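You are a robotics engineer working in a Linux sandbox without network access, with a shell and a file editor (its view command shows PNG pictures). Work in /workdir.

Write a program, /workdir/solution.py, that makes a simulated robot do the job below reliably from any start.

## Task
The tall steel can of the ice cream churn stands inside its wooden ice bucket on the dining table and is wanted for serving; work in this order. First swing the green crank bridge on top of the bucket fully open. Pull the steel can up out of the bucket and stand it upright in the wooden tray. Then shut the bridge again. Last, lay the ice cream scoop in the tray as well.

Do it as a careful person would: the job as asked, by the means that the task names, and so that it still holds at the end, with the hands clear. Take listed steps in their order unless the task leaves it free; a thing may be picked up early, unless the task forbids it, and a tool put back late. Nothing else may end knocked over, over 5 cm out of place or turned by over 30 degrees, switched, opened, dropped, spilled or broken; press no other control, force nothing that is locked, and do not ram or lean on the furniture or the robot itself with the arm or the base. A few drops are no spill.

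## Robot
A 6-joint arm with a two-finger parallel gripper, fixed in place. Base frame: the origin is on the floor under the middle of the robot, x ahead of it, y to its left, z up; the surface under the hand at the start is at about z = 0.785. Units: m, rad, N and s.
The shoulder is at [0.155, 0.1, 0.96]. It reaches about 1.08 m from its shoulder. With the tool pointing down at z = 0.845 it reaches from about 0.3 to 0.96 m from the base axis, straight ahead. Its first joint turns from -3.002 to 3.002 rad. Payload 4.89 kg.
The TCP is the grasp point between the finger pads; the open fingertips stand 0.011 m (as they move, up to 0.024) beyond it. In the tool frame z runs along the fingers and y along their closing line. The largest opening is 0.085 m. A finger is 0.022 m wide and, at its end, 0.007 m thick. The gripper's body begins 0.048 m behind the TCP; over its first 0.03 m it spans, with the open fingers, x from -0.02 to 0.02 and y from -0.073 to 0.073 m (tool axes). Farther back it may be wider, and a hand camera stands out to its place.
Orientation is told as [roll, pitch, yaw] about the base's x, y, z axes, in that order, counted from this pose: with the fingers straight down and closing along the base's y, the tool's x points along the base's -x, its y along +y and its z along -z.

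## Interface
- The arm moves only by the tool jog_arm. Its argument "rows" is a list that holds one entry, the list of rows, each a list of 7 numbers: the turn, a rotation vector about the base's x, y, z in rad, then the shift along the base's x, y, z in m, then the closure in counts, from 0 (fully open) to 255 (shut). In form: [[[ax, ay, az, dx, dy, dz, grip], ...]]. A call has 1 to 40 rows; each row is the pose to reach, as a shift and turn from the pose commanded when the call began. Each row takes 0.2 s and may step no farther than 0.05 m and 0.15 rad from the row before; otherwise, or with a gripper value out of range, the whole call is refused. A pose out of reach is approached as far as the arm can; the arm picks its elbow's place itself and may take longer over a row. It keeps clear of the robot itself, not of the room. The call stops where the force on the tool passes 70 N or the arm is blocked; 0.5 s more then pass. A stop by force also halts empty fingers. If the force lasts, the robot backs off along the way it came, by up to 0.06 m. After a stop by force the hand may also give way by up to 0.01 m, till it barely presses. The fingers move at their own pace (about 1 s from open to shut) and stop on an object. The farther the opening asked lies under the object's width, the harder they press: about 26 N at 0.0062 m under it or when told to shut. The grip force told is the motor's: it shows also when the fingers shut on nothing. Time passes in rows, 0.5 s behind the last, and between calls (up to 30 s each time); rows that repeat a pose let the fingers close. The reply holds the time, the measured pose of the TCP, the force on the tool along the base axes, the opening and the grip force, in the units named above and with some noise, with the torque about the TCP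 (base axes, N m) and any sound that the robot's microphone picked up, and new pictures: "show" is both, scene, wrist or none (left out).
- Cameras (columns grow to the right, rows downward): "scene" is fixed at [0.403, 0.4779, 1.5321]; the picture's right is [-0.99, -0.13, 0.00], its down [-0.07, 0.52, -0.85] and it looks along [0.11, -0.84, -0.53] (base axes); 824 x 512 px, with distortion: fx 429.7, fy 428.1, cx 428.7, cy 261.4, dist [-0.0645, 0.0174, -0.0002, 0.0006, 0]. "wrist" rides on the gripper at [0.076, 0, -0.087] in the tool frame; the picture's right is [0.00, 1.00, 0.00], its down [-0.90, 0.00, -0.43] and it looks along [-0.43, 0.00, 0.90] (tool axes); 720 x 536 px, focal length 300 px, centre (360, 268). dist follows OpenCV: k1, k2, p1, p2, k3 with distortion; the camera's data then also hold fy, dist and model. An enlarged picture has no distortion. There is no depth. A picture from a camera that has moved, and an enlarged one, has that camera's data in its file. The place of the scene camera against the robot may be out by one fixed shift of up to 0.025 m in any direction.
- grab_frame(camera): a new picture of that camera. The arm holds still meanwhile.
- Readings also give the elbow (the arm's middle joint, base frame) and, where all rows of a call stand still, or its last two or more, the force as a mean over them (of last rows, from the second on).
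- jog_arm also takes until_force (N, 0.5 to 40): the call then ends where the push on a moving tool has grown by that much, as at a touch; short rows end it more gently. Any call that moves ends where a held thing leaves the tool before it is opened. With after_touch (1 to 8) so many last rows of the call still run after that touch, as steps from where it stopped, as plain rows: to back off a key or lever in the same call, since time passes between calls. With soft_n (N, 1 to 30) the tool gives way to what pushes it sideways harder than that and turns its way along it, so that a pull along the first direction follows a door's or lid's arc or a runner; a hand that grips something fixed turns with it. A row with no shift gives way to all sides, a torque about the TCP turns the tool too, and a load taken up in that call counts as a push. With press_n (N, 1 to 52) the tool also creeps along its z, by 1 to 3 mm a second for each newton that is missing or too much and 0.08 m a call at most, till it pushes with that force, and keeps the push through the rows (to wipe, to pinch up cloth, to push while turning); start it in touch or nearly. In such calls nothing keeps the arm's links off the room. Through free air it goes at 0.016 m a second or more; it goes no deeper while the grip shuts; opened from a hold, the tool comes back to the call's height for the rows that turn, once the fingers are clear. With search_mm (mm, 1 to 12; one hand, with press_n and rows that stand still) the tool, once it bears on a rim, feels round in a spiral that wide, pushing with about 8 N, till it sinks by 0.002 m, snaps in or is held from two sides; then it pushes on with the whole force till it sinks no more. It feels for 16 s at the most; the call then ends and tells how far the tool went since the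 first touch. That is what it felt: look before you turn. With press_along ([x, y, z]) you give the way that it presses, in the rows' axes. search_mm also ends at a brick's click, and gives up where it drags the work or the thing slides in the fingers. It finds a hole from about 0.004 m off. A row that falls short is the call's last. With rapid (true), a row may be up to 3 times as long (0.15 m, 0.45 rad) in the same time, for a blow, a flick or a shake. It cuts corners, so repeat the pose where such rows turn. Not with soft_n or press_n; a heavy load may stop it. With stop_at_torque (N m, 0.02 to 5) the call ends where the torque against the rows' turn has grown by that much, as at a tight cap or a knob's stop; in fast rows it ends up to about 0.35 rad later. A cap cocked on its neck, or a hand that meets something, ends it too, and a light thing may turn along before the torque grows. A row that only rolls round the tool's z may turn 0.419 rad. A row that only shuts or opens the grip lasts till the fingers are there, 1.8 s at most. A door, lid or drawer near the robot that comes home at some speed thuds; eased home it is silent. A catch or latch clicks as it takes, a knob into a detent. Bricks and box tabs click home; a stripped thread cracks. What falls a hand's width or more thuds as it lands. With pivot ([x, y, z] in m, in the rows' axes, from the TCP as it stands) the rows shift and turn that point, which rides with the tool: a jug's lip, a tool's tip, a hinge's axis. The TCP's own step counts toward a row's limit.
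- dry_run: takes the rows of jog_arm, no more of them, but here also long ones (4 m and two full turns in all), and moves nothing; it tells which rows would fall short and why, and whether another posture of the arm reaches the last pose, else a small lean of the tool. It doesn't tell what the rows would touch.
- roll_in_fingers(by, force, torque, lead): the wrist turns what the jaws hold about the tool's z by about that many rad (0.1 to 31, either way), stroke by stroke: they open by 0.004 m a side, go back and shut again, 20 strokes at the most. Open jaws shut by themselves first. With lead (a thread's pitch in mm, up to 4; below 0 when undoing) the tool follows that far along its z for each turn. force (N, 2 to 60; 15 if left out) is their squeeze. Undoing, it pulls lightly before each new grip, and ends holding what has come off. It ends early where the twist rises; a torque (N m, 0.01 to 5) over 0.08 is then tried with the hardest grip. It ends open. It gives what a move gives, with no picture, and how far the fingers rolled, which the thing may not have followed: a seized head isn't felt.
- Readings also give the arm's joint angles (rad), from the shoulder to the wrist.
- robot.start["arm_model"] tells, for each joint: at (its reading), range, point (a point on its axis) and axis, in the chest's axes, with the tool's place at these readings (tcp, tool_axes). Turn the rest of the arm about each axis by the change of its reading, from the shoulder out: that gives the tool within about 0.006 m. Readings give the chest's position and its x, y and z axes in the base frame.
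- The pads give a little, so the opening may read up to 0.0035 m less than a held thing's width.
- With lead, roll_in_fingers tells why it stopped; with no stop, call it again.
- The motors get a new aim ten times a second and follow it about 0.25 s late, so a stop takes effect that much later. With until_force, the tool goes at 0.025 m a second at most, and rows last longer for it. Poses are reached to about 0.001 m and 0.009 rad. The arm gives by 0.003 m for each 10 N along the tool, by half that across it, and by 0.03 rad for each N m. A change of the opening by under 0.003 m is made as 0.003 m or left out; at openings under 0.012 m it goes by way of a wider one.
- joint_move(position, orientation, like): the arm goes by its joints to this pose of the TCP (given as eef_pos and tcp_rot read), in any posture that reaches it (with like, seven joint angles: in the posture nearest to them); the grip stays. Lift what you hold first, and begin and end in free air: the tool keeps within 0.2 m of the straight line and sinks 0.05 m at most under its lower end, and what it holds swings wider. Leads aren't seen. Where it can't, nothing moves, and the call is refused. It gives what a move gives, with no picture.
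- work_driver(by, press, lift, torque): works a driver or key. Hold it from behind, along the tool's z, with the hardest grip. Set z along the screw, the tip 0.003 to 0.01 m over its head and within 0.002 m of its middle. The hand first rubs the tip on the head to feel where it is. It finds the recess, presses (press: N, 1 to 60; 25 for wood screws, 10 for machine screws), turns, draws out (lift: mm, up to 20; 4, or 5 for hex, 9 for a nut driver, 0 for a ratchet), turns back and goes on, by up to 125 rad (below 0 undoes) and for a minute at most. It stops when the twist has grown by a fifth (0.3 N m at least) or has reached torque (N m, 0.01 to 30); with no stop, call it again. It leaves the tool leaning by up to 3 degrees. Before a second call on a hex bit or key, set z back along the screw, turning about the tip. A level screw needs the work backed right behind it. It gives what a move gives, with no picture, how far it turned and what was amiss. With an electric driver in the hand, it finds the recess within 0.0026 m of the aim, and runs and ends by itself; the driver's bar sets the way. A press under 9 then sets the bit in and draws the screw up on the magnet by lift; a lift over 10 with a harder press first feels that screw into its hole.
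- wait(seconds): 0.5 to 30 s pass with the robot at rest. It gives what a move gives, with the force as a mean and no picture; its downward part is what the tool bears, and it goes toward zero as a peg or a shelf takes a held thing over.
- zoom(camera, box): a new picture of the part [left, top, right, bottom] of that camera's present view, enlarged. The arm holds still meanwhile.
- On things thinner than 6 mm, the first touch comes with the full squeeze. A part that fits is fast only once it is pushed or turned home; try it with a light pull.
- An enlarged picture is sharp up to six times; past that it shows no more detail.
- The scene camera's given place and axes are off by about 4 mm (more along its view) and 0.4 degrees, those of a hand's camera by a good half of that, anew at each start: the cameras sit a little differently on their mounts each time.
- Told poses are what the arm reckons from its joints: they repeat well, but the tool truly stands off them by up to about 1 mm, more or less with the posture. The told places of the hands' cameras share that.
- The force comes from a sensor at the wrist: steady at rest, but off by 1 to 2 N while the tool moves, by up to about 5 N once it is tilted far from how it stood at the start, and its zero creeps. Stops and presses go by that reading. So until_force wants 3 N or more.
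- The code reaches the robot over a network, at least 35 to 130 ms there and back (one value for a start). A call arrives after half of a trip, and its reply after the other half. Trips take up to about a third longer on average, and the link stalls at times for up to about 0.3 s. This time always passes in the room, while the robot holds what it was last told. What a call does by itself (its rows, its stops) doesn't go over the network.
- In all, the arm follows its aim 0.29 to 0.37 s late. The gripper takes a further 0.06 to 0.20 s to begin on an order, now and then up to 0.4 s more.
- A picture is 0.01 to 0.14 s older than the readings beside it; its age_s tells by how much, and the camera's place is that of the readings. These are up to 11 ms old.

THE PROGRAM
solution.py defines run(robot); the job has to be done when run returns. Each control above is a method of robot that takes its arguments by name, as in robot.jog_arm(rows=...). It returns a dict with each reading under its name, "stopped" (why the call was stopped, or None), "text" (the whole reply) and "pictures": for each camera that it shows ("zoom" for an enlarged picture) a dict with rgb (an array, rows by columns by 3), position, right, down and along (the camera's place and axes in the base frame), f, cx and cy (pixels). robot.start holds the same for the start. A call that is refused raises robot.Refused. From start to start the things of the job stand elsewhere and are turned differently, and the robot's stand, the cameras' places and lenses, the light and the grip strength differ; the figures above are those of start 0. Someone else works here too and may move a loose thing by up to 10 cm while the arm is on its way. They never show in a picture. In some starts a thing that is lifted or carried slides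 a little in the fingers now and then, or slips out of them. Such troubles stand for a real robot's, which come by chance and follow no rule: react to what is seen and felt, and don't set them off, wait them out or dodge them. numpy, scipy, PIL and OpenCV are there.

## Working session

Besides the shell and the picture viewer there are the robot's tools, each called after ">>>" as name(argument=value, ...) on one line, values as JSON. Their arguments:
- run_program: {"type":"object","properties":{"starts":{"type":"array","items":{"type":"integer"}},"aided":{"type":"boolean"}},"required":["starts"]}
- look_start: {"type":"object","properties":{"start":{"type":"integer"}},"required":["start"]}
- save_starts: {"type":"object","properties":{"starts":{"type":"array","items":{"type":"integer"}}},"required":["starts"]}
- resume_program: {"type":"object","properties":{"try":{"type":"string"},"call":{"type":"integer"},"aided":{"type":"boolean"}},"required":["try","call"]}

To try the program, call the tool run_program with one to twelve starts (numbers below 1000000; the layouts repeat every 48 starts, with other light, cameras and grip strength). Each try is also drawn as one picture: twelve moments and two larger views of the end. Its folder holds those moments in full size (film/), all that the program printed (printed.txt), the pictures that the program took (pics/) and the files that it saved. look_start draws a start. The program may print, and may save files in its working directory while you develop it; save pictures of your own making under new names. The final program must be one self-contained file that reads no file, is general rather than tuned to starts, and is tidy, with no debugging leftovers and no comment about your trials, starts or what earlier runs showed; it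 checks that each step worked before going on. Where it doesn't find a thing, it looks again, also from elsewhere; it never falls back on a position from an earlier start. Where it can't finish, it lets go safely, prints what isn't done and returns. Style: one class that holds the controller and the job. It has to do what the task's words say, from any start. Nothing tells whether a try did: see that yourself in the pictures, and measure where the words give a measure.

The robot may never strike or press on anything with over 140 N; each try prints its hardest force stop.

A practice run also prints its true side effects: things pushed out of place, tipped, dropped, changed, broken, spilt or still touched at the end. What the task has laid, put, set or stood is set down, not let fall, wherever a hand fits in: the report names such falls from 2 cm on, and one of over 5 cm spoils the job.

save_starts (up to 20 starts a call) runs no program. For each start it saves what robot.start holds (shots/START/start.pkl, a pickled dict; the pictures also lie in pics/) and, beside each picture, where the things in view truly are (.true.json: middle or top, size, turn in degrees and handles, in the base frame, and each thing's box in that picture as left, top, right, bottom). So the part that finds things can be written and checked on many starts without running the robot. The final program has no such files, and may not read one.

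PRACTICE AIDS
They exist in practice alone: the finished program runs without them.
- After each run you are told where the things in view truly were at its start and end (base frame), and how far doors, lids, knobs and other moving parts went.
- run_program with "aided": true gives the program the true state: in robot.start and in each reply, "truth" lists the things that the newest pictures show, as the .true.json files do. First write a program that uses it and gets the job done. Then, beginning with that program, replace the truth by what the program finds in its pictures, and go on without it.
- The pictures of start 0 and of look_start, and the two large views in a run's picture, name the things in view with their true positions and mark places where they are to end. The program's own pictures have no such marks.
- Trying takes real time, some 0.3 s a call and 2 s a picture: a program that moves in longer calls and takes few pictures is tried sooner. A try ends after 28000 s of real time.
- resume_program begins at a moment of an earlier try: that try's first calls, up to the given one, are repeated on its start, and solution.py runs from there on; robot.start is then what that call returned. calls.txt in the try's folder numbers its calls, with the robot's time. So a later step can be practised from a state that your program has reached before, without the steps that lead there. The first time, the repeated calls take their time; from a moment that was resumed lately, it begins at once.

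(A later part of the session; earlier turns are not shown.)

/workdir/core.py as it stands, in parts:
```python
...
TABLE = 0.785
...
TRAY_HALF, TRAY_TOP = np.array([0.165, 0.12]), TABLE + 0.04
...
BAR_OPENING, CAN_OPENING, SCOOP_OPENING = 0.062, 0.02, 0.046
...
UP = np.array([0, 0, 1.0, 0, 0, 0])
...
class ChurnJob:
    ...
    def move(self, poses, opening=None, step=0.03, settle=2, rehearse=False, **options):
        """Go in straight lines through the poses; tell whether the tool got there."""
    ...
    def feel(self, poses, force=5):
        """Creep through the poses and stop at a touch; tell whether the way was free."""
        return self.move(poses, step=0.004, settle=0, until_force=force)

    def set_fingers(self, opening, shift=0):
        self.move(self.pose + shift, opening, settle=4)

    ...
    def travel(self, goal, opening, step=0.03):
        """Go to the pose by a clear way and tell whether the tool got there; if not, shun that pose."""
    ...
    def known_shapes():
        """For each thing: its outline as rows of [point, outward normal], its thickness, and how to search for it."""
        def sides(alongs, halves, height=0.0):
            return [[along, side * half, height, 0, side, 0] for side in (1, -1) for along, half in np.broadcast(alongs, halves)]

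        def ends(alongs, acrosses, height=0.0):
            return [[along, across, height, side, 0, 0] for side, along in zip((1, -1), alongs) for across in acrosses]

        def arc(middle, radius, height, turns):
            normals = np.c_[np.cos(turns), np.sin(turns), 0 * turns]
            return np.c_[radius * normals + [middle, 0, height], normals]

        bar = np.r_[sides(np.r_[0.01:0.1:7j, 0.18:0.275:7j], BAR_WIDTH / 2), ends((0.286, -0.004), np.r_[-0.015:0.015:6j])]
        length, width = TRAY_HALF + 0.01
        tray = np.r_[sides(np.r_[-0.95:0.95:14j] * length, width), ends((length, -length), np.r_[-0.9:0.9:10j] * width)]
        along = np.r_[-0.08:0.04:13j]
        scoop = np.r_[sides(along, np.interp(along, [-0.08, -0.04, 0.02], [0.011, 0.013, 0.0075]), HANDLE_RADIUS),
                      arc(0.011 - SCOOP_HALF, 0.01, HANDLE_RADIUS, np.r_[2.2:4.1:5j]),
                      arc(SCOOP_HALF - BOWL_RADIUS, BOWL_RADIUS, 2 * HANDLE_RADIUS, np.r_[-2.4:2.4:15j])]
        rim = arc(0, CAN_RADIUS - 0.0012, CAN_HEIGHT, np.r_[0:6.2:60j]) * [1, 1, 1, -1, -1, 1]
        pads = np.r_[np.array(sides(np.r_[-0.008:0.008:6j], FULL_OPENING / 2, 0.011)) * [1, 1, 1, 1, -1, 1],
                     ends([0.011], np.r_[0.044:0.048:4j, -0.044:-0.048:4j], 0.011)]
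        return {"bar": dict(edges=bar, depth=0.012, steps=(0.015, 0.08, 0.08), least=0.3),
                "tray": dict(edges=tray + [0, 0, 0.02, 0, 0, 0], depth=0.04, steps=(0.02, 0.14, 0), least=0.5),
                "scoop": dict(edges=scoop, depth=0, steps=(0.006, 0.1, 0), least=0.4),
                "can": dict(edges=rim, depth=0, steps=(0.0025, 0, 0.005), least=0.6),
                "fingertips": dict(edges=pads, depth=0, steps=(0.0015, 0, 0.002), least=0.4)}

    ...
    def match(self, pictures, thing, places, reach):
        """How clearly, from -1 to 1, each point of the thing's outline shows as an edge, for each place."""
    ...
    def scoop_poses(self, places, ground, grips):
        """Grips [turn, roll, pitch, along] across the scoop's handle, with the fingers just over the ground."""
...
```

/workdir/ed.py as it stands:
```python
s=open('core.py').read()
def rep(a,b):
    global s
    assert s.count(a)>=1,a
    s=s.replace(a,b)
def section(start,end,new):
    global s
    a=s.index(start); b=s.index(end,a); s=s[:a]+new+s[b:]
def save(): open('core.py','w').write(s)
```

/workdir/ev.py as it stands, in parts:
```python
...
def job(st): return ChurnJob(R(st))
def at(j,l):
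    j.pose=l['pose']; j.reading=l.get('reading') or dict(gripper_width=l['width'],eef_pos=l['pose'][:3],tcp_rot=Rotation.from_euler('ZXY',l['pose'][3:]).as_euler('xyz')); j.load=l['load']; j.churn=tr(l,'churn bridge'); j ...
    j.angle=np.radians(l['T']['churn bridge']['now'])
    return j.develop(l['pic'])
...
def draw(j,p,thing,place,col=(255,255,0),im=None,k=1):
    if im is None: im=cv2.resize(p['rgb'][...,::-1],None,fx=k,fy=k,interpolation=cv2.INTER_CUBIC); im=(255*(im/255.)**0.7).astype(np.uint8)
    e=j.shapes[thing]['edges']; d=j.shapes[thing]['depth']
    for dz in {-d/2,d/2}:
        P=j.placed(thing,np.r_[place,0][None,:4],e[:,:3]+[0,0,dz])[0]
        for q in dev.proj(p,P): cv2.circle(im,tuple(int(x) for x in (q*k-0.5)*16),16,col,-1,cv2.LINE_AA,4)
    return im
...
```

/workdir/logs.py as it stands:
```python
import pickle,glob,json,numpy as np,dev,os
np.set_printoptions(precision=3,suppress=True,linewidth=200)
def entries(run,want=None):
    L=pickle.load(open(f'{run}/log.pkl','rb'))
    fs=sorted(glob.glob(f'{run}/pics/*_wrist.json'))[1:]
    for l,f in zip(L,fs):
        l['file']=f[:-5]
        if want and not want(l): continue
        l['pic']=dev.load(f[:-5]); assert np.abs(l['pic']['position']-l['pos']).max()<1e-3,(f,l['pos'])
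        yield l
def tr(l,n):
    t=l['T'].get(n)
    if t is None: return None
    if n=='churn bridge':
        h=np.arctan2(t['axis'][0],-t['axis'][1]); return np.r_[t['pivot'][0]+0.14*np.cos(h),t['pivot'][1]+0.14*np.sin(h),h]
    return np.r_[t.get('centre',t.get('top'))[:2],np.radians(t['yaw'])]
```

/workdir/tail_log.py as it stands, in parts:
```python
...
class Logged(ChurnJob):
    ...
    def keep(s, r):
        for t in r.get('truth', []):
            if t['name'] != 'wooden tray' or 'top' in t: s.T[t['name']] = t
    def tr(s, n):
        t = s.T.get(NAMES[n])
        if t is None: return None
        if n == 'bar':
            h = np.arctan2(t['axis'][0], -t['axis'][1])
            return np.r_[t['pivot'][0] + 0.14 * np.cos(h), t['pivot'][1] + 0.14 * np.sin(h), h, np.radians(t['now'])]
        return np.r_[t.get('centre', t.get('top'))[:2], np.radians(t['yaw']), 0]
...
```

>>> run_program(starts=[36,40,35,14], aided=true)

```text
start 36: the program ran to its end; ended at 321 s after 159 calls; force stops 0; side effects: none; picture: runs/017_start36/film.png
truly, at the start (base frame, m): churn bridge middle [0.43, -0.299, 0.998], turned to -0.0 degrees (shut 0.0, open 105.0); churn can middle [0.43, -0.3, 0.876], turned 180.0 degrees; wooden tray top [0.79, -0.5, 0.794], turned 180.0 degrees; ice cream scoop middle [0.588, -0.017, 0.798], turned 89.0 degrees
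truly, at the end (base frame, m): churn bridge middle [0.428, -0.302, 0.998], turned to -0.0 degrees (shut 0.0, open 105.0); churn can middle [0.856, -0.498, 0.876], turned 171.0 degrees; wooden tray top [0.79, -0.5, 0.794], turned 180.0 degrees; ice cream scoop middle [0.722, -0.501, 0.807], turned -60.0 degrees; churn dasher middle [0.856, -0.498, 0.867], turned to 0.4 degrees (shut 0.0, open 360.0); wooden tray middle [0.79, -0.5, 0.805], turned 180.0 degrees; churn crank middle [0.426, -0.248, 1.076], turned to 0.0 degrees (shut 0.0, open 360.0); orange middle [0.77, -0.877, 0.93], turned 180.0 degrees; ice cream churn middle [0.429, -0.309, 0.885], turned -177.0 degrees; orange middle [0.714, -0.913, 0.911], turned 39.0 degrees
truly, parts that move: churn bridge turns from 0 (shut) to 105 (open) degrees: -0 at the start, -0 to 105 on the way, -0 at the end; churn crank turns from 0 (shut) to 360 (open) degrees: 0 at the start, 0 to 0 on the way, 0 at the end; churn dasher turns from 0 (shut) to 360 (open) degrees: -0 at the start, -0 to 0.9 on the way, 0.4 at the end
  124 find tray ['carry', 'serve_can'] [ 0.793 -0.506  0.012  0.   ] err -3.3 5.7 0.7 extra 0.000 vis 0.56 q 0.99
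  138 find tray ['carry', 'serve_can'] [ 0.793 -0.506  0.014  0.   ] err -3.3 5.8 0.8 extra 0.000 vis 0.58 q 0.99
  143 stop ['feel', 'carry', 'serve_can'] err [-0.001  0.001  0.019] [0.7, 1.5, -3.1] 0.004 stopped in row 14: the force on the tool changed by as much as was asked; the commanded pose now lies on the row's line, as far along as the tool got
  235 stop ['take_scoop', 'serve_scoop', 'run'] err [-0.    -0.002 -0.012] [0.3, 0.7, 0.8] 0.0 stopped in row 7: the held thing left the tool; the commanded pose is now the measured one
  235 holds False ['carry'] 0.0 24.8 [0.3, 0.7, 0.8]
  280 find tray ['carry', 'serve_scoop'] [ 0.786 -0.531 -0.007  0.   ] err 4.4 30.6 -0.4 extra 0.000 vis 0.60 q 0.70
  302 find tray ['carry', 'serve_scoop'] [ 0.786 -0.494  0.004  0.   ] err 3.5 -5.8 0.2 extra 0.000 vis 0.52 q 0.83
The job is done.
time 321.4 mount [ 1.107 -2.795  6.445]

start 40: the program ran to its end; ended at 366 s after 169 calls; force stops 0; side effects: none; picture: runs/017_start40/film.png
truly, at the start (base frame, m): churn bridge middle [0.551, 0.34, 0.998], turned to -0.0 degrees (shut 0.0, open 105.0); churn can middle [0.552, 0.339, 0.876], turned -135.0 degrees; wooden tray top [0.948, 0.453, 0.794], turned -135.0 degrees; ice cream scoop middle [0.681, 0.585, 0.798], turned -76.0 degrees; churn crank middle [0.512, 0.379, 1.076], turned to 0.0 degrees (shut 0.0, open 360.0)
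truly, at the end (base frame, m): churn bridge middle [0.553, 0.339, 0.998], turned to -0.0 degrees (shut 0.0, open 105.0); churn can middle [0.93, 0.514, 0.876], turned -149.0 degrees; wooden tray top [0.948, 0.453, 0.794], turned -135.0 degrees; ice cream scoop middle [0.91, 0.389, 0.807], turned -180.0 degrees; churn crank middle [0.514, 0.377, 1.076], turned to -0.0 degrees (shut 0.0, open 360.0); churn dasher middle [0.93, 0.514, 0.867], turned to -0.1 degrees (shut 0.0, open 360.0); ice cream churn middle [0.558, 0.334, 0.885], turned -134.0 degrees; wooden tray middle [0.948, 0.453, 0.805], turned -135.0 degrees
truly, parts that move: churn bridge turns from 0 (shut) to 105 (open) degrees: -0 at the start, -0 to 105 on the way, -0 at the end; churn crank turns from 0 (shut) to 360 (open) degrees: 0 at the start, 0 to 0 on the way, -0 at the end; churn dasher turns from 0 (shut) to 360 (open) degrees: 0 at the start, -0.1 to 0.1 on the way, -0.1 at the end
  106 moved can [ 0.033  0.04  -0.017] ['take_can', 'serve_can'] tilt 0
  106 find can ['take_can', 'serve_can'] NONE err 30.9 17.1 -0.0 extra 0.011 vis 0.75 q 0.26
  106 holds False ['take_can'] 0.0197 0.1 [-1.5, 0.3, -0.4]
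  263 stop ['take_scoop', 'serve_scoop', 'run'] err [ 0.    -0.    -0.054] [-0.1, 0.6, -0.7] 0.0 stopped in row 4: the held thing left the tool; the commanded pose is now the measured one
  263 holds False ['carry'] 0.0 26.3 [-0.1, 0.6, -0.7]
  293 stop ['take_scoop', 'serve_scoop', 'run'] err [-0.     0.    -0.055] [0.1, 0.3, -0.1] 0.0 stopped in row 4: the held thing left the tool; the commanded pose is now the measured one
  293 holds False ['carry'] 0.0 26.6 [0.1, 0.3, -0.1]
The job is done.
time 366.1 mount [ 2.724 -1.647 -3.25 ]

start 35: the program ran to its end; ended at 357 s after 170 calls; force stops 0; side effects: none; picture: runs/017_start35/film.png
truly, at the start (base frame, m): churn bridge middle [0.349, 0.43, 0.998], turned to -0.0 degrees (shut 0.0, open 105.0); churn can middle [0.35, 0.43, 0.876], turned -90.0 degrees; wooden tray top [0.55, 0.79, 0.794], turned -90.0 degrees; ice cream scoop middle [0.2, 0.966, 0.798], turned -164.0 degrees; churn crank middle [0.294, 0.43, 1.076], turned to 0.0 degrees (shut 0.0, open 360.0)
truly, at the end (base frame, m): churn bridge middle [0.531, 0.431, 1.128], turned to 104.8 degrees (shut 0.0, open 105.0); churn can middle [0.497, 0.823, 0.876], turned 30.0 degrees; wooden tray top [0.55, 0.79, 0.794], turned -90.0 degrees; ice cream scoop middle [0.2, 0.966, 0.798], turned -164.0 degrees; churn crank middle [0.62, 0.431, 1.161], turned to 0.0 degrees (shut 0.0, open 360.0)
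truly, parts that move: churn bridge turns from 0 (shut) to 105 (open) degrees: -0 at the start, -0 to 105 on the way, 104.8 at the end; churn crank turns from 0 (shut) to 360 (open) degrees: 0 at the start, 0 to 0 on the way, 0 at the end; churn dasher turns from 0 (shut) to 360 (open) degrees: 0 at the start, 0 to 0.1 on the way, 0.1 at the end
   32 find scoop ['survey', 'run'] [0.198 0.97  0.082 0.   ] err 0.4 -4.6 168.7 extra 0.000 vis 1.87 q 0.90
   91 find bar ['locate_bridge', 'open_bridge'] [0.351 0.44  3.093 1.822] err -0.9 -8.8 -2.8 extra -0.007 vis 2.00 q 0.88
  175 find bar ['locate_bridge', 'shut_bridge'] [0.351 0.437 3.11  1.825] err -0.7 -6.0 -1.8 extra -0.004 vis 2.00 q 0.88
  191 find bar ['swing_bridge', 'shut_bridge'] NONE err -2.4 -1.0 -0.7 extra 0.003 vis 1.00 q 0.26
  224 find bar ['swing_bridge', 'shut_bridge'] NONE err 2.9 -4.2 -0.7 extra 0.003 vis 1.00 q 0.23
  242 find bar ['locate_bridge', 'shut_bridge'] [0.35  0.438 3.104 1.823] err -0.5 -6.7 -2.2 extra -0.006 vis 2.00 q 0.88
  258 find bar ['swing_bridge', 'shut_bridge'] NONE err -11.9 3.5 -0.6 extra 0.003 vis 1.00 q 0.27
  291 find bar ['swing_bridge', 'shut_bridge'] NONE err 2.7 -4.2 -0.7 extra 0.003 vis 1.00 q 0.24
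  324 find bar ['swing_bridge', 'shut_bridge'] NONE err 2.4 -4.0 -0.6 extra 0.003 vis 1.00 q 0.23
  341 find bar ['locate_bridge', 'shut_bridge'] [0.351 0.438 3.106 1.825] err -0.8 -6.8 -2.0 extra -0.004 vis 2.00 q 0.88
  357 find bar ['swing_bridge', 'shut_bridge'] NONE err -2.4 -0.7 -0.7 extra 0.003 vis 1.00 q 0.25
Stopped because the bridge did not shut. Not done: shut the bridge, lay the scoop in the tray.
time 356.6 mount [0.792 0.694 0.415]

start 14: the program ran to its end; ended at 276 s after 134 calls; force stops 0; side effects: none; picture: runs/017_start14/film.png
truly, at the start (base frame, m): churn bridge middle [0.43, -0.349, 0.998], turned to -0.0 degrees (shut 0.0, open 105.0); churn can middle [0.43, -0.35, 0.876], turned -180.0 degrees; wooden tray top [0.79, -0.55, 0.794], turned 180.0 degrees; ice cream scoop middle [0.672, -0.145, 0.798], turned -165.0 degrees
truly, at the end (base frame, m): churn bridge middle [0.431, -0.531, 1.128], turned to 104.8 degrees (shut 0.0, open 105.0); churn can middle [0.422, -0.396, 0.876], turned -172.0 degrees; wooden tray top [0.79, -0.55, 0.794], turned 180.0 degrees; ice cream scoop middle [0.672, -0.145, 0.798], turned -165.0 degrees; ice cream churn middle [0.43, -0.355, 0.885], turned -180.0 degrees; churn dasher middle [0.422, -0.396, 0.867], turned to 0.7 degrees (shut 0.0, open 360.0); clay water jug middle [0.47, -0.029, 0.87], turned -90.0 degrees
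truly, parts that move: churn bridge turns from 0 (shut) to 105 (open) degrees: -0 at the start, -0 to 105 on the way, 104.8 at the end; churn crank turns from 0 (shut) to 360 (open) degrees: 0 at the start, 0 to 0 on the way, 0 at the end; churn dasher turns from 0 (shut) to 360 (open) degrees: -0 at the start, -1.2 to 0.7 on the way, 0.7 at the end
   82 find bar ['locate_bridge', 'open_bridge'] [ 0.424 -0.351  1.612  1.837] err -2.4 5.6 1.8 extra 0.008 vis 2.00 q 0.86
   82 find bar ['locate_bridge', 'open_bridge'] [ 0.424 -0.352  1.617  1.833] err -2.8 6.0 2.1 extra 0.003 vis 2.00 q 0.86
  107 stop ['take_can', 'serve_can', 'run'] err [ 0.     0.    -0.093] [0.7, -0.2, 0.2] 0.0 stopped in row 12: the held thing left the tool; the commanded pose is now the measured one
  107 holds False ['carry'] 0.0 17.5 [0.7, -0.2, 0.2]
  162 find tray ['carry', 'serve_can'] NONE err -10.2 -3.6 0.3 extra 0.000 vis 0.25 q 0.99
  169 find tray ['locate_tray', 'carry'] [ 0.798 -0.551  0.007  0.   ] err -8.1 1.1 0.4 extra 0.000 vis 1.19 q 0.97
  177 find tray ['carry', 'serve_can'] NONE err -9.2 -1.4 0.4 extra 0.000 vis 0.21 q 0.99
  185 find tray ['locate_tray', 'carry'] [ 0.8   -0.551  0.008  0.   ] err -10.2 1.4 0.4 extra 0.000 vis 1.15 q 0.95
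  193 find tray ['carry', 'serve_can'] NONE err -11.1 -1.4 0.6 extra 0.000 vis 0.21 q 0.99
  201 find tray ['locate_tray', 'carry'] [ 0.801 -0.552  0.011  0.   ] err -11.2 1.7 0.6 extra 0.000 vis 1.17 q 0.97
  209 find tray ['carry', 'serve_can'] NONE err -10.0 -3.8 0.7 extra 0.000 vis 0.21 q 1.00
  216 find tray ['locate_tray', 'carry'] [ 0.801 -0.551  0.01   0.   ] err -10.8 1.5 0.6 extra 0.000 vis 1.17 q 0.98
  224 find tray ['carry', 'serve_can'] NONE err -11.0 -0.6 0.7 extra 0.000 vis 0.21 q 1.00
  232 find tray ['locate_tray', 'carry'] [ 0.8   -0.552  0.008  0.   ] err -10.4 1.6 0.4 extra 0.000 vis 1.17 q 0.98
  240 find tray ['carry', 'serve_can'] NONE err -10.1 -3.9 0.4 extra 0.000 vis 0.21 q 1.00
  248 find tray ['locate_tray', 'carry'] [ 0.798 -0.552  0.009  0.   ] err -7.7 1.5 0.5 extra 0.000 vis 1.17 q 0.98
Stopped because there is no room to set the load down in the tray. Not done: stand the can in the tray, shut the bridge, lay the scoop in the tray.
  271 stop ['feel', 'let_go', 'run'] err [ 0.    -0.001  0.05 ] [0.5, -0.4, -2.0] 0.0031 stopped in row 10: the force on the tool changed by as much as was asked; the commanded pose now lies on the row's line, as far along as the tool got
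time 276.1 mount [ 0.626  0.636 -0.618]
```

```bash
cd /workdir && for s in 36 40 14; do echo == $s; grep -v "find bar\|find finger" runs/017_start$s/trace.txt | cut -c1-190 | head -42; done
```

```text
== 36
   34 find tray ['survey', 'run'] [ 0.786 -0.495  0.011  0.   ] err 3.6 -5.1 0.6 extra 0.000 vis 1.79 q 0.91
   34 find scoop ['survey', 'run'] [ 0.585 -0.018  1.563  0.   ] err -1.3 3.1 0.6 extra 0.000 vis 1.89 q 0.87
   52 holds True ['lead_bar'] 0.0399 31.1 [-5.1, 3.9, -1.6]
   59 holds True ['lead_bar'] 0.0399 31.0 [-7.7, 1.0, -0.3]
   68 holds True ['lead_bar'] 0.0399 30.6 [-7.2, 3.2, -1.5]
   72 holds True ['lead_bar'] 0.0399 30.8 [1.1, 1.2, 2.4]
   92 find can ['locate_can', 'serve_can'] [ 0.432 -0.304  1.613 -0.006] err -1.6 1.2 -0.0 extra -0.006 vis 2.00 q 0.99
  100 find can ['take_can', 'serve_can'] [ 0.433 -0.303  1.613 -0.003] err -2.8 -0.0 -0.0 extra -0.003 vis 0.70 q 0.98
  106 find can ['take_can', 'serve_can'] [ 0.434 -0.304  1.613 -0.003] err -3.7 0.7 -0.0 extra -0.003 vis 0.62 q 0.92
  107 holds True ['take_can'] 0.0063 30.9 [-0.6, 0.8, -0.3]
  112 holds True ['carry'] 0.0063 30.9 [0.1, 1.8, -3.6]
  124 moved can [ 0.423 -0.182  0.017] ['carry', 'serve_can'] tilt 5
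  124 find tray ['carry', 'serve_can'] [ 0.793 -0.506  0.012  0.   ] err -3.3 5.7 0.7 extra 0.000 vis 0.56 q 0.99
  129 moved can [-0.02   0.112  0.   ] ['look_at', 'locate_tray'] tilt 4
  131 moved can [-0.058 -0.016  0.   ] ['look_at', 'locate_tray'] tilt 4
  131 find tray ['locate_tray', 'carry'] [ 0.793 -0.502  0.005  0.   ] err -3.3 1.9 0.3 extra 0.000 vis 1.42 q 0.90
  131 holds True ['carry'] 0.004 27.4 [-0.1, 1.5, -3.7]
  138 moved can [ 0.085 -0.103  0.   ] ['carry', 'serve_can'] tilt 5
  138 find tray ['carry', 'serve_can'] [ 0.793 -0.506  0.014  0.   ] err -3.3 5.8 0.8 extra 0.000 vis 0.58 q 0.99
  143 stop ['feel', 'carry', 'serve_can'] err [-0.001  0.001  0.019] [0.7, 1.5, -3.1] 0.004 stopped in row 14: the force on the tool changed by as much as was asked; the commanded pose now l
  143 release width 0.004 z 0.965 [0.7, 1.5, -3.1]
  153 moved can [-0.004 -0.006  6.091] ['look_at', 'locate_can'] tilt 0
  155 find can ['locate_can', 'serve_can'] [ 0.86  -0.5    0.884 -0.003] err -4.3 1.0 -0.0 extra -0.003 vis 2.00 q 0.96
  178 holds True ['lead_bar'] 0.0399 30.1 [-3.0, -0.8, 1.4]
  181 holds True ['lead_bar'] 0.0399 30.6 [8.1, 2.9, 5.0]
  189 holds True ['lead_bar'] 0.0399 31.1 [5.8, 1.0, 2.9]
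  196 holds True ['lead_bar'] 0.0399 30.9 [3.7, 7.4, -2.1]
  197 stop ['feel', 'swing_bridge', 'shut_bridge'] err [0.001 0.002 0.017] [1.4, 7.9, -1.2] 0.0399 stopped in row 5: the force on the tool changed by as much as was asked; the commanded pose
  218 find scoop ['locate_scoop', 'serve_scoop'] [ 0.588 -0.019  1.562  0.   ] err -2.4 -0.0 0.5 extra 0.000 vis 2.00 q 0.94
  225 find scoop ['take_scoop', 'serve_scoop'] [ 0.589 -0.021  1.564  0.   ] err -3.7 -1.2 0.6 extra 0.000 vis 0.87 q 0.92
  231 find scoop ['take_scoop', 'serve_scoop'] [ 0.589 -0.019  1.559  0.   ] err -1.7 -1.4 0.3 extra 0.000 vis 0.63 q 0.94
  233 holds True ['take_scoop'] 0.0277 30.9 [-0.3, 0.7, 0.4]
  235 stop ['take_scoop', 'serve_scoop', 'run'] err [-0.    -0.002 -0.012] [0.3, 0.7, 0.8] 0.0 stopped in row 7: the held thing left the tool; the commanded pose is now the measured one
  235 holds False ['carry'] 0.0 24.8 [0.3, 0.7, 0.8]
  235 release width 0.0 z 0.9009 [0.3, 0.7, 0.8]
  245 moved scoop [-0.005 -0.011 -0.017] ['look_at', 'locate_scoop'] tilt 1
  247 find scoop ['locate_scoop', 'serve_scoop'] [ 0.584 -0.03   1.544  0.   ] err -2.3 -1.6 0.5 extra 0.000 vis 2.00 q 0.90
  254 find scoop ['take_scoop', 'serve_scoop'] [ 0.584 -0.031  1.544  0.   ] err -3.2 -1.4 0.4 extra 0.000 vis 0.83 q 0.92
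  261 find scoop ['take_scoop', 'serve_scoop'] [ 0.586 -0.027  1.524  0.   ] err 0.9 -2.8 -0.7 extra 0.000 vis 0.72 q 0.79
  263 holds True ['take_scoop'] 0.0281 30.9 [-0.7, -0.2, 0.8]
  266 holds True ['carry'] 0.0281 30.7 [-0.5, -1.4, -0.9]
  280 moved scoop [ 0.139 -0.478 -2.583] ['carry', 'serve_scoop'] tilt 9
== 40
   34 find tray ['survey', 'run'] [0.948 0.455 0.791 0.   ] err -1.5 -1.6 0.3 extra 0.000 vis 1.85 q 0.78
   34 find scoop ['survey', 'run'] [ 0.678  0.592 -1.382  0.   ] err -7.2 -0.8 -3.2 extra 0.000 vis 1.39 q 0.97
   52 holds True ['lead_bar'] 0.04 32.4 [-2.4, -1.2, -0.9]
   59 holds True ['lead_bar'] 0.04 32.1 [-5.6, -2.6, -0.9]
   68 holds True ['lead_bar'] 0.04 33.0 [-5.9, -4.4, -0.7]
   71 holds True ['lead_bar'] 0.04 32.8 [-2.8, 3.6, 3.5]
   93 find can ['locate_can', 'serve_can'] [ 0.555  0.339  2.366 -0.005] err -1.2 0.4 -0.0 extra -0.005 vis 2.00 q 0.98
  100 find can ['take_can', 'serve_can'] [0.556 0.339 2.366 0.   ] err -2.2 1.0 -0.0 extra 0.000 vis 0.52 q 0.95
  106 moved can [ 0.033  0.04  -0.017] ['take_can', 'serve_can'] tilt 0
  106 find can ['take_can', 'serve_can'] NONE err 30.9 17.1 -0.0 extra 0.011 vis 0.75 q 0.26
  106 holds False ['take_can'] 0.0197 0.1 [-1.5, 0.3, -0.4]
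  118 find can ['locate_can', 'serve_can'] [ 0.588  0.379  2.366 -0.005] err -1.6 0.2 -0.0 extra -0.005 vis 2.00 q 0.98
  126 find can ['take_can', 'serve_can'] [0.588 0.379 2.366 0.   ] err -1.6 0.2 -0.0 extra 0.000 vis 0.50 q 0.96
  132 find can ['take_can', 'serve_can'] [0.589 0.379 2.366 0.001] err -2.0 0.6 -0.0 extra 0.001 vis 0.62 q 0.97
  134 holds True ['take_can'] 0.0067 32.5 [-1.3, -0.7, -0.1]
  139 holds True ['carry'] 0.0067 32.8 [-0.3, 0.1, -3.2]
  151 moved can [ 0.343  0.136 -0.227] ['carry', 'serve_can'] tilt 1
  151 find tray ['carry', 'serve_can'] [0.951 0.451 0.788 0.   ] err -0.6 3.5 0.1 extra 0.000 vis 0.48 q 0.95
  157 stop ['feel', 'carry', 'serve_can'] err [0.    0.    0.013] [-0.6, 0.7, -2.5] 0.0067 stopped in row 16: the force on the tool changed by as much as was asked; the commanded pose now li
  157 release width 0.0067 z 0.9567 [-0.6, 0.7, -2.5]
  169 find can ['locate_can', 'serve_can'] [0.931 0.516 0.878 0.001] err -2.3 -0.9 -0.0 extra 0.001 vis 2.00 q 0.98
  194 holds True ['lead_bar'] 0.04 32.7 [-2.3, 0.3, 0.8]
  197 holds True ['lead_bar'] 0.04 33.6 [1.5, 1.5, -0.1]
  205 holds True ['lead_bar'] 0.04 32.9 [-0.5, 0.4, 1.9]
  212 holds True ['lead_bar'] 0.04 32.7 [1.0, 1.9, -1.2]
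  214 stop ['feel', 'swing_bridge', 'shut_bridge'] err [-0.001  0.     0.017] [1.0, 2.7, -0.8] 0.04 stopped in row 5: the force on the tool changed by as much as was asked; the commanded pos
  236 find scoop ['locate_scoop', 'serve_scoop'] [ 0.681  0.585 -1.322  0.   ] err 0.0 0.3 0.2 extra 0.000 vis 2.00 q 0.97
  252 find scoop ['take_scoop', 'serve_scoop'] [ 0.68   0.587 -1.327  0.   ] err -1.9 -0.9 -0.1 extra 0.000 vis 0.80 q 0.96
  259 find scoop ['take_scoop', 'serve_scoop'] [ 0.679  0.587 -1.327  0.   ] err -2.8 -1.7 -0.0 extra 0.000 vis 0.65 q 0.88
  261 holds True ['take_scoop'] 0.0252 32.8 [0.0, -0.2, 3.6]
  263 stop ['take_scoop', 'serve_scoop', 'run'] err [ 0.    -0.    -0.054] [-0.1, 0.6, -0.7] 0.0 stopped in row 4: the held thing left the tool; the commanded pose is now the measured one
  263 holds False ['carry'] 0.0 26.3 [-0.1, 0.6, -0.7]
  263 release width 0.0 z 0.8641 [-0.1, 0.6, -0.7]
  276 find scoop ['locate_scoop', 'serve_scoop'] [ 0.679  0.588 -1.348  0.   ] err -0.9 -0.3 -0.2 extra 0.000 vis 2.00 q 0.93
  283 find scoop ['take_scoop', 'serve_scoop'] [ 0.677  0.589 -1.351  0.   ] err -2.2 -1.3 -0.4 extra 0.000 vis 0.80 q 0.95
  289 find scoop ['take_scoop', 'serve_scoop'] [ 0.676  0.589 -1.353  0.   ] err -3.0 -2.3 -0.5 extra 0.000 vis 0.65 q 0.87
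  291 holds True ['take_scoop'] 0.0252 33.0 [-0.9, 0.1, 4.3]
  293 stop ['take_scoop', 'serve_scoop', 'run'] err [-0.     0.    -0.055] [0.1, 0.3, -0.1] 0.0 stopped in row 4: the held thing left the tool; the commanded pose is now the measured one
  293 holds False ['carry'] 0.0 26.6 [0.1, 0.3, -0.1]
  293 release width 0.0 z 0.8632 [0.1, 0.3, -0.1]
  304 moved scoop [-0.007  0.001  0.035] ['look_at', 'locate_scoop'] tilt 1
  306 find scoop ['locate_scoop', 'serve_scoop'] [ 0.672  0.589 -1.309  0.   ] err -1.1 0.5 0.0 extra 0.000 vis 2.00 q 0.93
== 14
   32 find tray ['survey', 'run'] [ 0.788 -0.551  0.006  0.   ] err 1.7 0.5 0.4 extra 0.000 vis 1.62 q 0.89
   32 find scoop ['survey', 'run'] [ 0.67  -0.147 -2.87   0.   ] err 2.9 1.8 0.6 extra 0.000 vis 2.00 q 0.80
   51 holds True ['lead_bar'] 0.04 22.7 [1.5, -1.8, -0.3]
   58 holds True ['lead_bar'] 0.04 22.9 [-1.3, 1.8, -1.4]
   65 holds True ['lead_bar'] 0.04 22.9 [2.0, -2.3, -0.6]
   68 holds True ['lead_bar'] 0.04 22.7 [-0.2, 7.0, -1.8]
   90 find can ['locate_can', 'serve_can'] [ 0.432 -0.352  1.617 -0.008] err -2.0 2.5 -0.0 extra -0.008 vis 2.00 q 0.99
   97 find can ['take_can', 'serve_can'] [ 0.433 -0.352  1.617 -0.005] err -3.2 2.5 -0.0 extra -0.005 vis 0.70 q 0.98
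  103 find can ['take_can', 'serve_can'] [ 0.432 -0.352  1.617 -0.002] err -2.3 2.7 -0.0 extra -0.002 vis 0.58 q 0.90
  105 holds True ['take_can'] 0.0065 23.0 [0.5, -0.2, 0.3]
  107 stop ['take_can', 'serve_can', 'run'] err [ 0.     0.    -0.093] [0.7, -0.2, 0.2] 0.0 stopped in row 12: the held thing left the tool; the commanded pose is now the measured one
  107 holds False ['carry'] 0.0 17.5 [0.7, -0.2, 0.2]
  107 release width 0.0 z 1.0946 [0.7, -0.2, 0.2]
  116 moved can [-0.026 -0.006  6.091] ['look_at', 'locate_can'] tilt 0
  119 find can ['locate_can', 'serve_can'] [ 0.406 -0.357  1.014 -0.008] err -2.0 1.9 -0.0 extra -0.008 vis 2.00 q 0.97
  126 find can ['take_can', 'serve_can'] [ 0.404 -0.358  1.014 -0.005] err -0.8 2.9 -0.0 extra -0.005 vis 0.58 q 0.97
  132 find can ['take_can', 'serve_can'] [ 0.405 -0.358  1.014 -0.003] err -1.6 3.3 -0.0 extra -0.003 vis 0.60 q 0.96
  134 holds True ['take_can'] 0.0068 22.9 [1.0, -0.5, 0.3]
  139 holds True ['carry'] 0.0068 22.8 [0.6, -0.4, -3.1]
  162 moved can [ 0.454 -0.211 -4.887] ['carry', 'serve_can'] tilt 1
  162 find tray ['carry', 'serve_can'] NONE err -10.2 -3.6 0.3 extra 0.000 vis 0.25 q 0.99
  166 moved can [-0.188  0.064 -0.262] ['look_at', 'locate_tray'] tilt 12
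  169 moved can [-0.03  -0.052  0.   ] ['look_at', 'locate_tray'] tilt 12
  169 find tray ['locate_tray', 'carry'] [ 0.798 -0.551  0.007  0.   ] err -8.1 1.1 0.4 extra 0.000 vis 1.19 q 0.97
  169 holds True ['carry'] 0.0059 22.7 [0.1, 0.6, -2.2]
  177 moved can [ 0.231 -0.014  0.244] ['carry', 'serve_can'] tilt 3
  177 find tray ['carry', 'serve_can'] NONE err -9.2 -1.4 0.4 extra 0.000 vis 0.21 q 0.99
  183 moved can [-0.191  0.066 -0.244] ['look_at', 'locate_tray'] tilt 12
  185 moved can [-0.03  -0.052  0.   ] ['look_at', 'locate_tray'] tilt 12
  185 find tray ['locate_tray', 'carry'] [ 0.8   -0.551  0.008  0.   ] err -10.2 1.4 0.4 extra 0.000 vis 1.15 q 0.95
  185 holds True ['carry'] 0.0065 23.0 [-0.6, 0.4, -2.5]
  193 moved can [ 0.224 -0.014  0.262] ['carry', 'serve_can'] tilt 3
  193 find tray ['carry', 'serve_can'] NONE err -11.1 -1.4 0.6 extra 0.000 vis 0.21 q 0.99
  198 moved can [-0.192  0.065 -0.262] ['look_at', 'locate_tray'] tilt 12
  201 moved can [-0.03  -0.052  0.   ] ['look_at', 'locate_tray'] tilt 12
  201 find tray ['locate_tray', 'carry'] [ 0.801 -0.552  0.011  0.   ] err -11.2 1.7 0.6 extra 0.000 vis 1.17 q 0.97
  201 holds True ['carry'] 0.0065 23.4 [0.3, 0.4, -2.3]
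  209 moved can [ 0.226 -0.014  0.209] ['carry', 'serve_can'] tilt 6
  209 find tray ['carry', 'serve_can'] NONE err -10.0 -3.8 0.7 extra 0.000 vis 0.21 q 1.00
  214 moved can [-0.186  0.069 -0.332] ['look_at', 'locate_tray'] tilt 8
  216 moved can [-0.03  -0.052  0.   ] ['look_at', 'locate_tray'] tilt 8
  216 find tray ['locate_tray', 'carry'] [ 0.801 -0.551  0.01   0.   ] err -10.8 1.5 0.6 extra 0.000 vis 1.17 q 0.98
```

View /workdir/runs/017_start40/film.png

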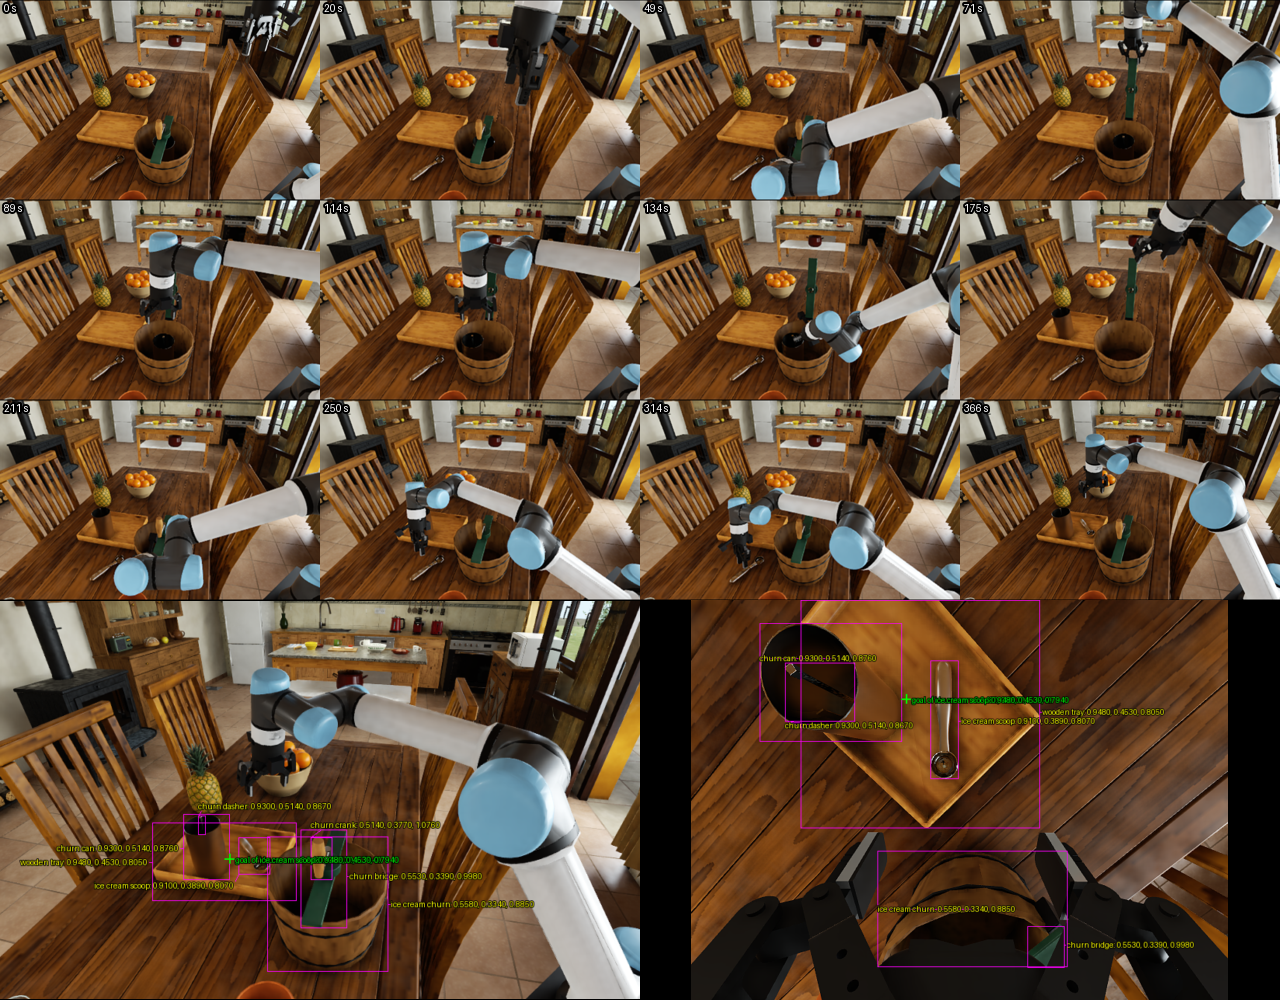

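```bash
cd /workdir && cat > t18.py <<'E'
from ev import *
ims=[]
for run,st,times in (('017_start14',14,(162,169)),('017_start36',36,(124,280)),('017_start35',35,(191,))):
    j=job(st)
    for l in entries('runs/'+run,lambda l:any(abs(l['time']-t)<0.6 for t in times)):
        j.mount_error=l['mount']; p=at(j,l)
        if st==35: im=draw(j,p,'bar',np.r_[j.churn,j.angle]); lay=p['bar']
        else: im=draw(j,p,'tray',j.tray); lay=(p['tray']-3.8)/4
        ims.append(im)
        if st==35: ims.append(cv2.cvtColor((np.nan_to_num(lay,nan=0.3).clip(0,1)*255).astype(np.uint8),cv2.COLOR_GRAY2BGR))
cv2.imwrite('m1.png',np.r_[np.concatenate(ims[:2],1),np.concatenate(ims[2:4],1),np.concatenate(ims[4:6],1)])
E
python t18.py
```

```text
(no output)
```

View /workdir/m1.png

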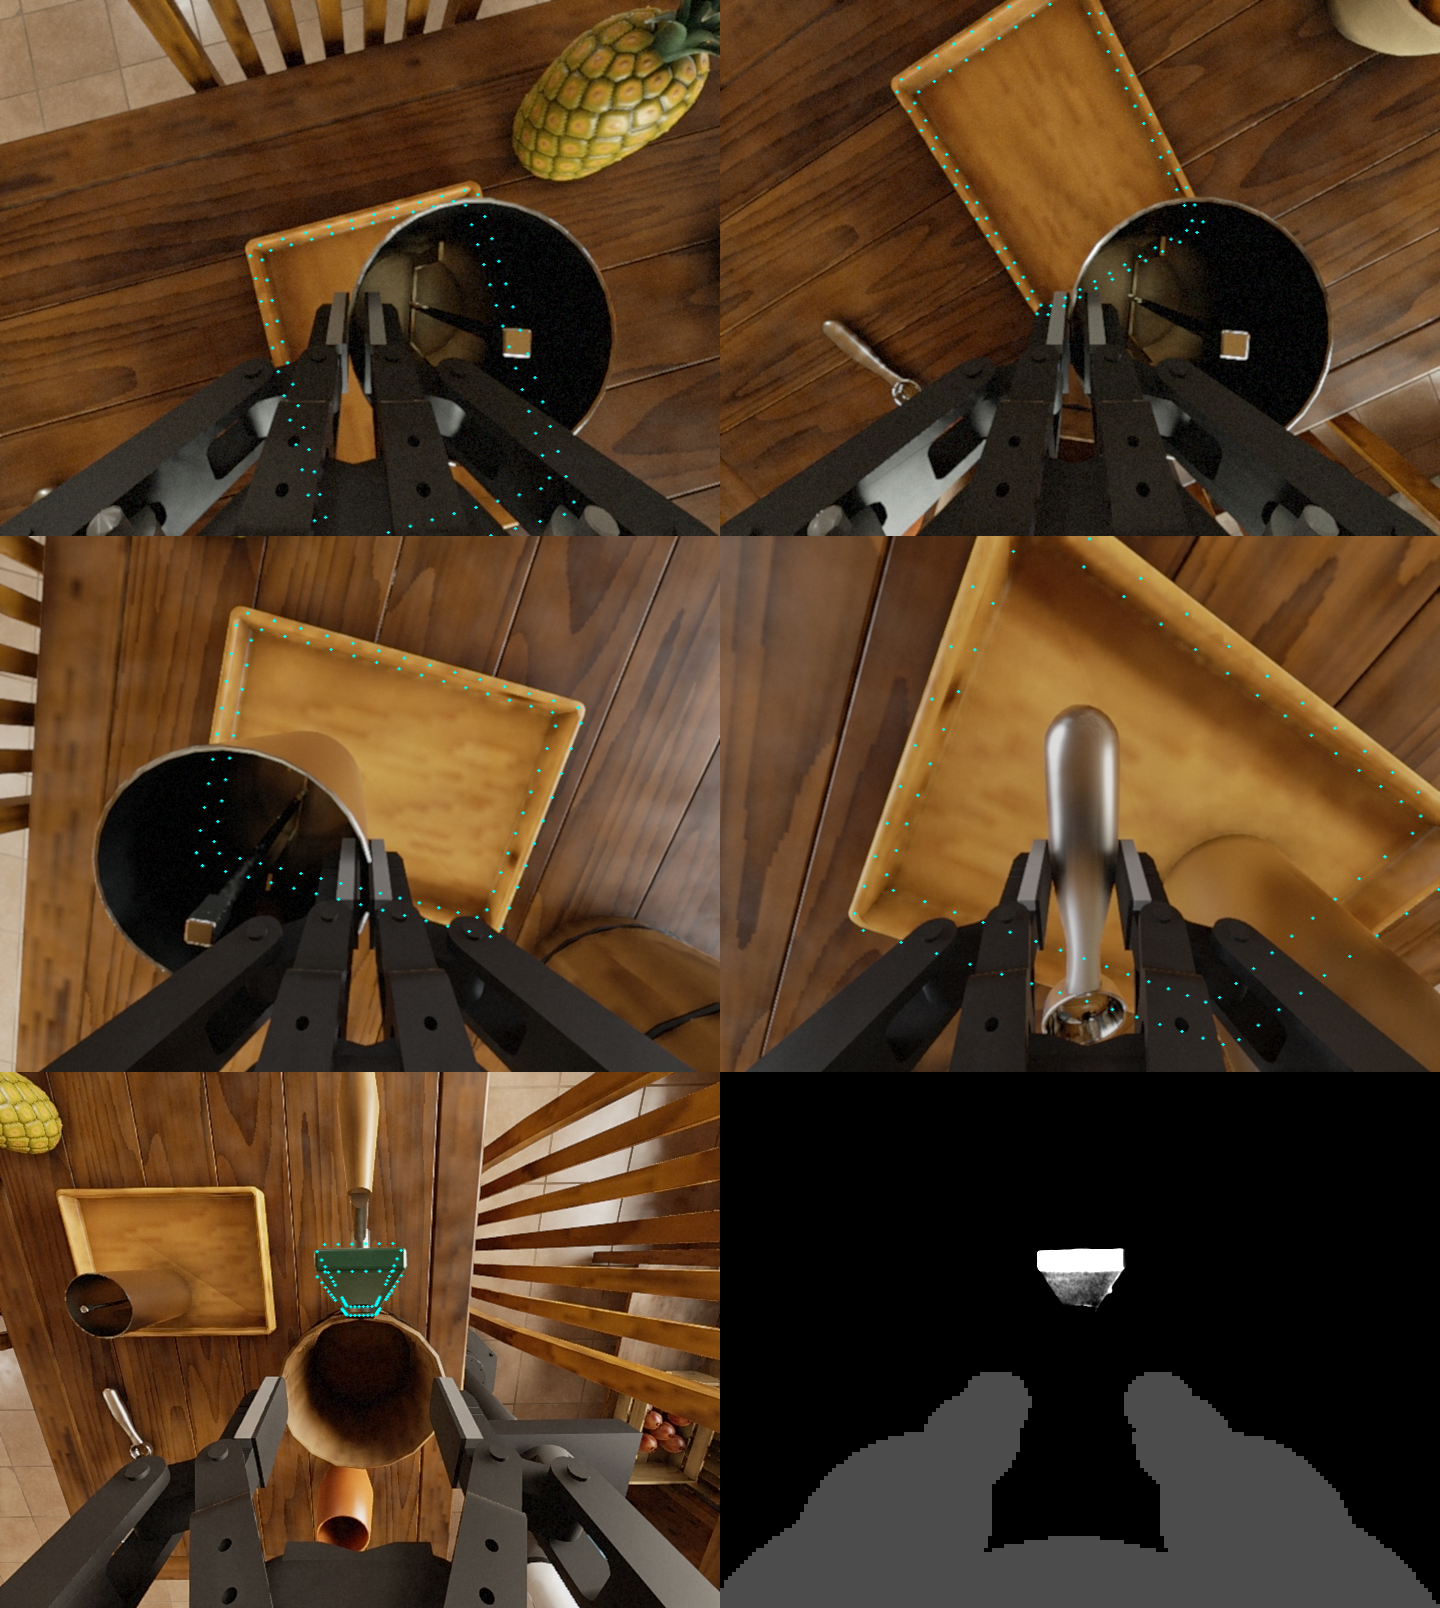

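```bash
cd /workdir && cat > t19.py <<'E'
from ev import *
P=[]
for run in sorted(glob.glob('runs/01[47]_start*')):
    st=int(run.split('start')[1]); j=job(st); n=0
    for l in entries(run,lambda l:l['who'][0] in ('look_over','carry') or l['who'][1] in('locate_tray','locate_can','locate_scoop')):
        if 'wooden tray' not in l['T'] or 'churn bridge' not in l['T']: continue
        n+=1
        if n%3: continue
        j.mount_error=l['mount']; p=at(j,l)
        P.append(({k:p[k] for k in ('position','matrix','f','tray')},np.r_[j.tray,0]))
print(len(P))
def shape(dl,dw,h,d):
    def sides(alongs, halves): return [[along, side * half, 0, 0, side, 0] for side in (1, -1) for along, half in np.broadcast(alongs, halves)]
    def ends(alongs, acrosses): return [[along, across, 0, side, 0, 0] for side, along in zip((1, -1), alongs) for across in acrosses]
    length,width=TRAY_HALF+[dl,dw]
    t=np.r_[sides(np.r_[-0.95:0.95:14j] * length, width), ends((length, -length), np.r_[-0.9:0.9:10j] * width)]
    j.shapes['tray'].update(edges=t+[0,0,h-d/2,0,0,0],depth=d)
def score(*a):
    shape(*a); return np.nanmean(np.concatenate([j.match([p],'tray',t[None],0.002)[0] for p,t in P]))
R=[(score(o,o,h,d),o,h,d) for o in (0.008,0.011,0.013,0.015,0.017,0.019) for h in (0.032,0.036,0.04,0.044) for d in (0,0.01,0.02,0.03,0.04)]
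for r in sorted(R)[::-1][:12]: print(np.array(r))
print(score(0.01,0.01,0.04,0.04))
E
python t19.py; grep -n "" runs/017_start40/calls.txt | awk '$2>228 && $2<250' | head -20
```

```text
35
[0.893 0.017 0.036 0.03 ]
[0.892 0.015 0.04  0.04 ]
[0.888 0.017 0.036 0.02 ]
[0.886 0.015 0.04  0.03 ]
[0.882 0.015 0.036 0.03 ]
[0.878 0.019 0.032 0.02 ]
[0.877 0.015 0.036 0.04 ]
[0.875 0.013 0.04  0.04 ]
[0.872 0.013 0.044 0.04 ]
[0.871 0.017 0.032 0.02 ]
[0.87  0.019 0.032 0.01 ]
[0.87  0.017 0.032 0.03 ]
0.6370955
105:105 228.1 s dry_run
106:106 232.8 s jog_arm
107:107 233.8 s jog_arm
108:108 235.4 s jog_arm
109:109 236.5 s jog_arm
110:110 238.0 s dry_run
111:111 243.8 s jog_arm
112:112 244.0 s dry_run
113:113 249.9 s jog_arm
```

```bash
cd /workdir && python - <<'E'
from ed import *
rep("length, width = TRAY_HALF + 0.01\n","length, width = TRAY_HALF + 0.015\n")
save()
E
cat core.py tail_log.py > solution.py && cat >> solution.py <<'E'


def run(robot):
    j = Logged(robot)
    j.reading = robot.jog_arm(rows=[[[0]*7]], show='both'); j.keep(j.reading)
    j.churn = j.tr('bar')[:3]; j.tray = j.tr('tray'); j.cloud = np.zeros((1, 3))
    def see():
        j.reading = robot.jog_arm(rows=[[[0]*6 + [round(255*(1-j.opening/0.085))]]], show='wrist'); j.keep(j.reading)
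        return j.T['ice cream scoop']
    j.scoop = j.tr('scoop')
    first = True
    for roll, pitch, along, dz in [(-14, 15, -0.010, 0), (0, 15, -0.010, 0), (-14, 15, -0.028, 0), (-7, 15, -0.016, 0), (0, 0, -0.028, 0), (0, 0, -0.028, 0.005), (0, 0, -0.045, 0), (0, 30, -0.028, 0), (0, -30, -0.028, 0), (14, 0, -0.034, 0)]:
        grip = np.array([0, np.radians(roll), np.radians(pitch), along])
        pose = j.scoop_poses(j.scoop, TABLE, grip[None])[0] + dz * UP
        if first: j.travel(pose + 0.06 * UP, SCOOP_OPENING); first = False
        j.move(pose + 0.03 * UP, SCOOP_OPENING); ok = j.feel(pose); z = j.reading['eef_pos'][2] - pose[2]; f0 = j.reading['contact_force']
        j.set_fingers(0.0); w = j.reading['gripper_width']; f = j.reading['contact_force']; p0 = j.pose
        up = j.move(j.pose + 0.04 * UP, step=0.015); j.move(j.pose, settle=8); t = see()
        print((roll, pitch, along, dz), 'feel', ok, '%.4f' % z, f0, 'closed', w, f, 'lift', up, j.reading['gripper_width'], j.reading['contact_force'], 'z', t['centre'][2], 'tilt', t.get('tilt'))
        j.feel(p0, force=4); j.set_fingers(SCOOP_OPENING); j.move(j.pose + 0.03 * UP); see(); j.scoop = j.tr('scoop')
E
```

```text
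(no output)
```

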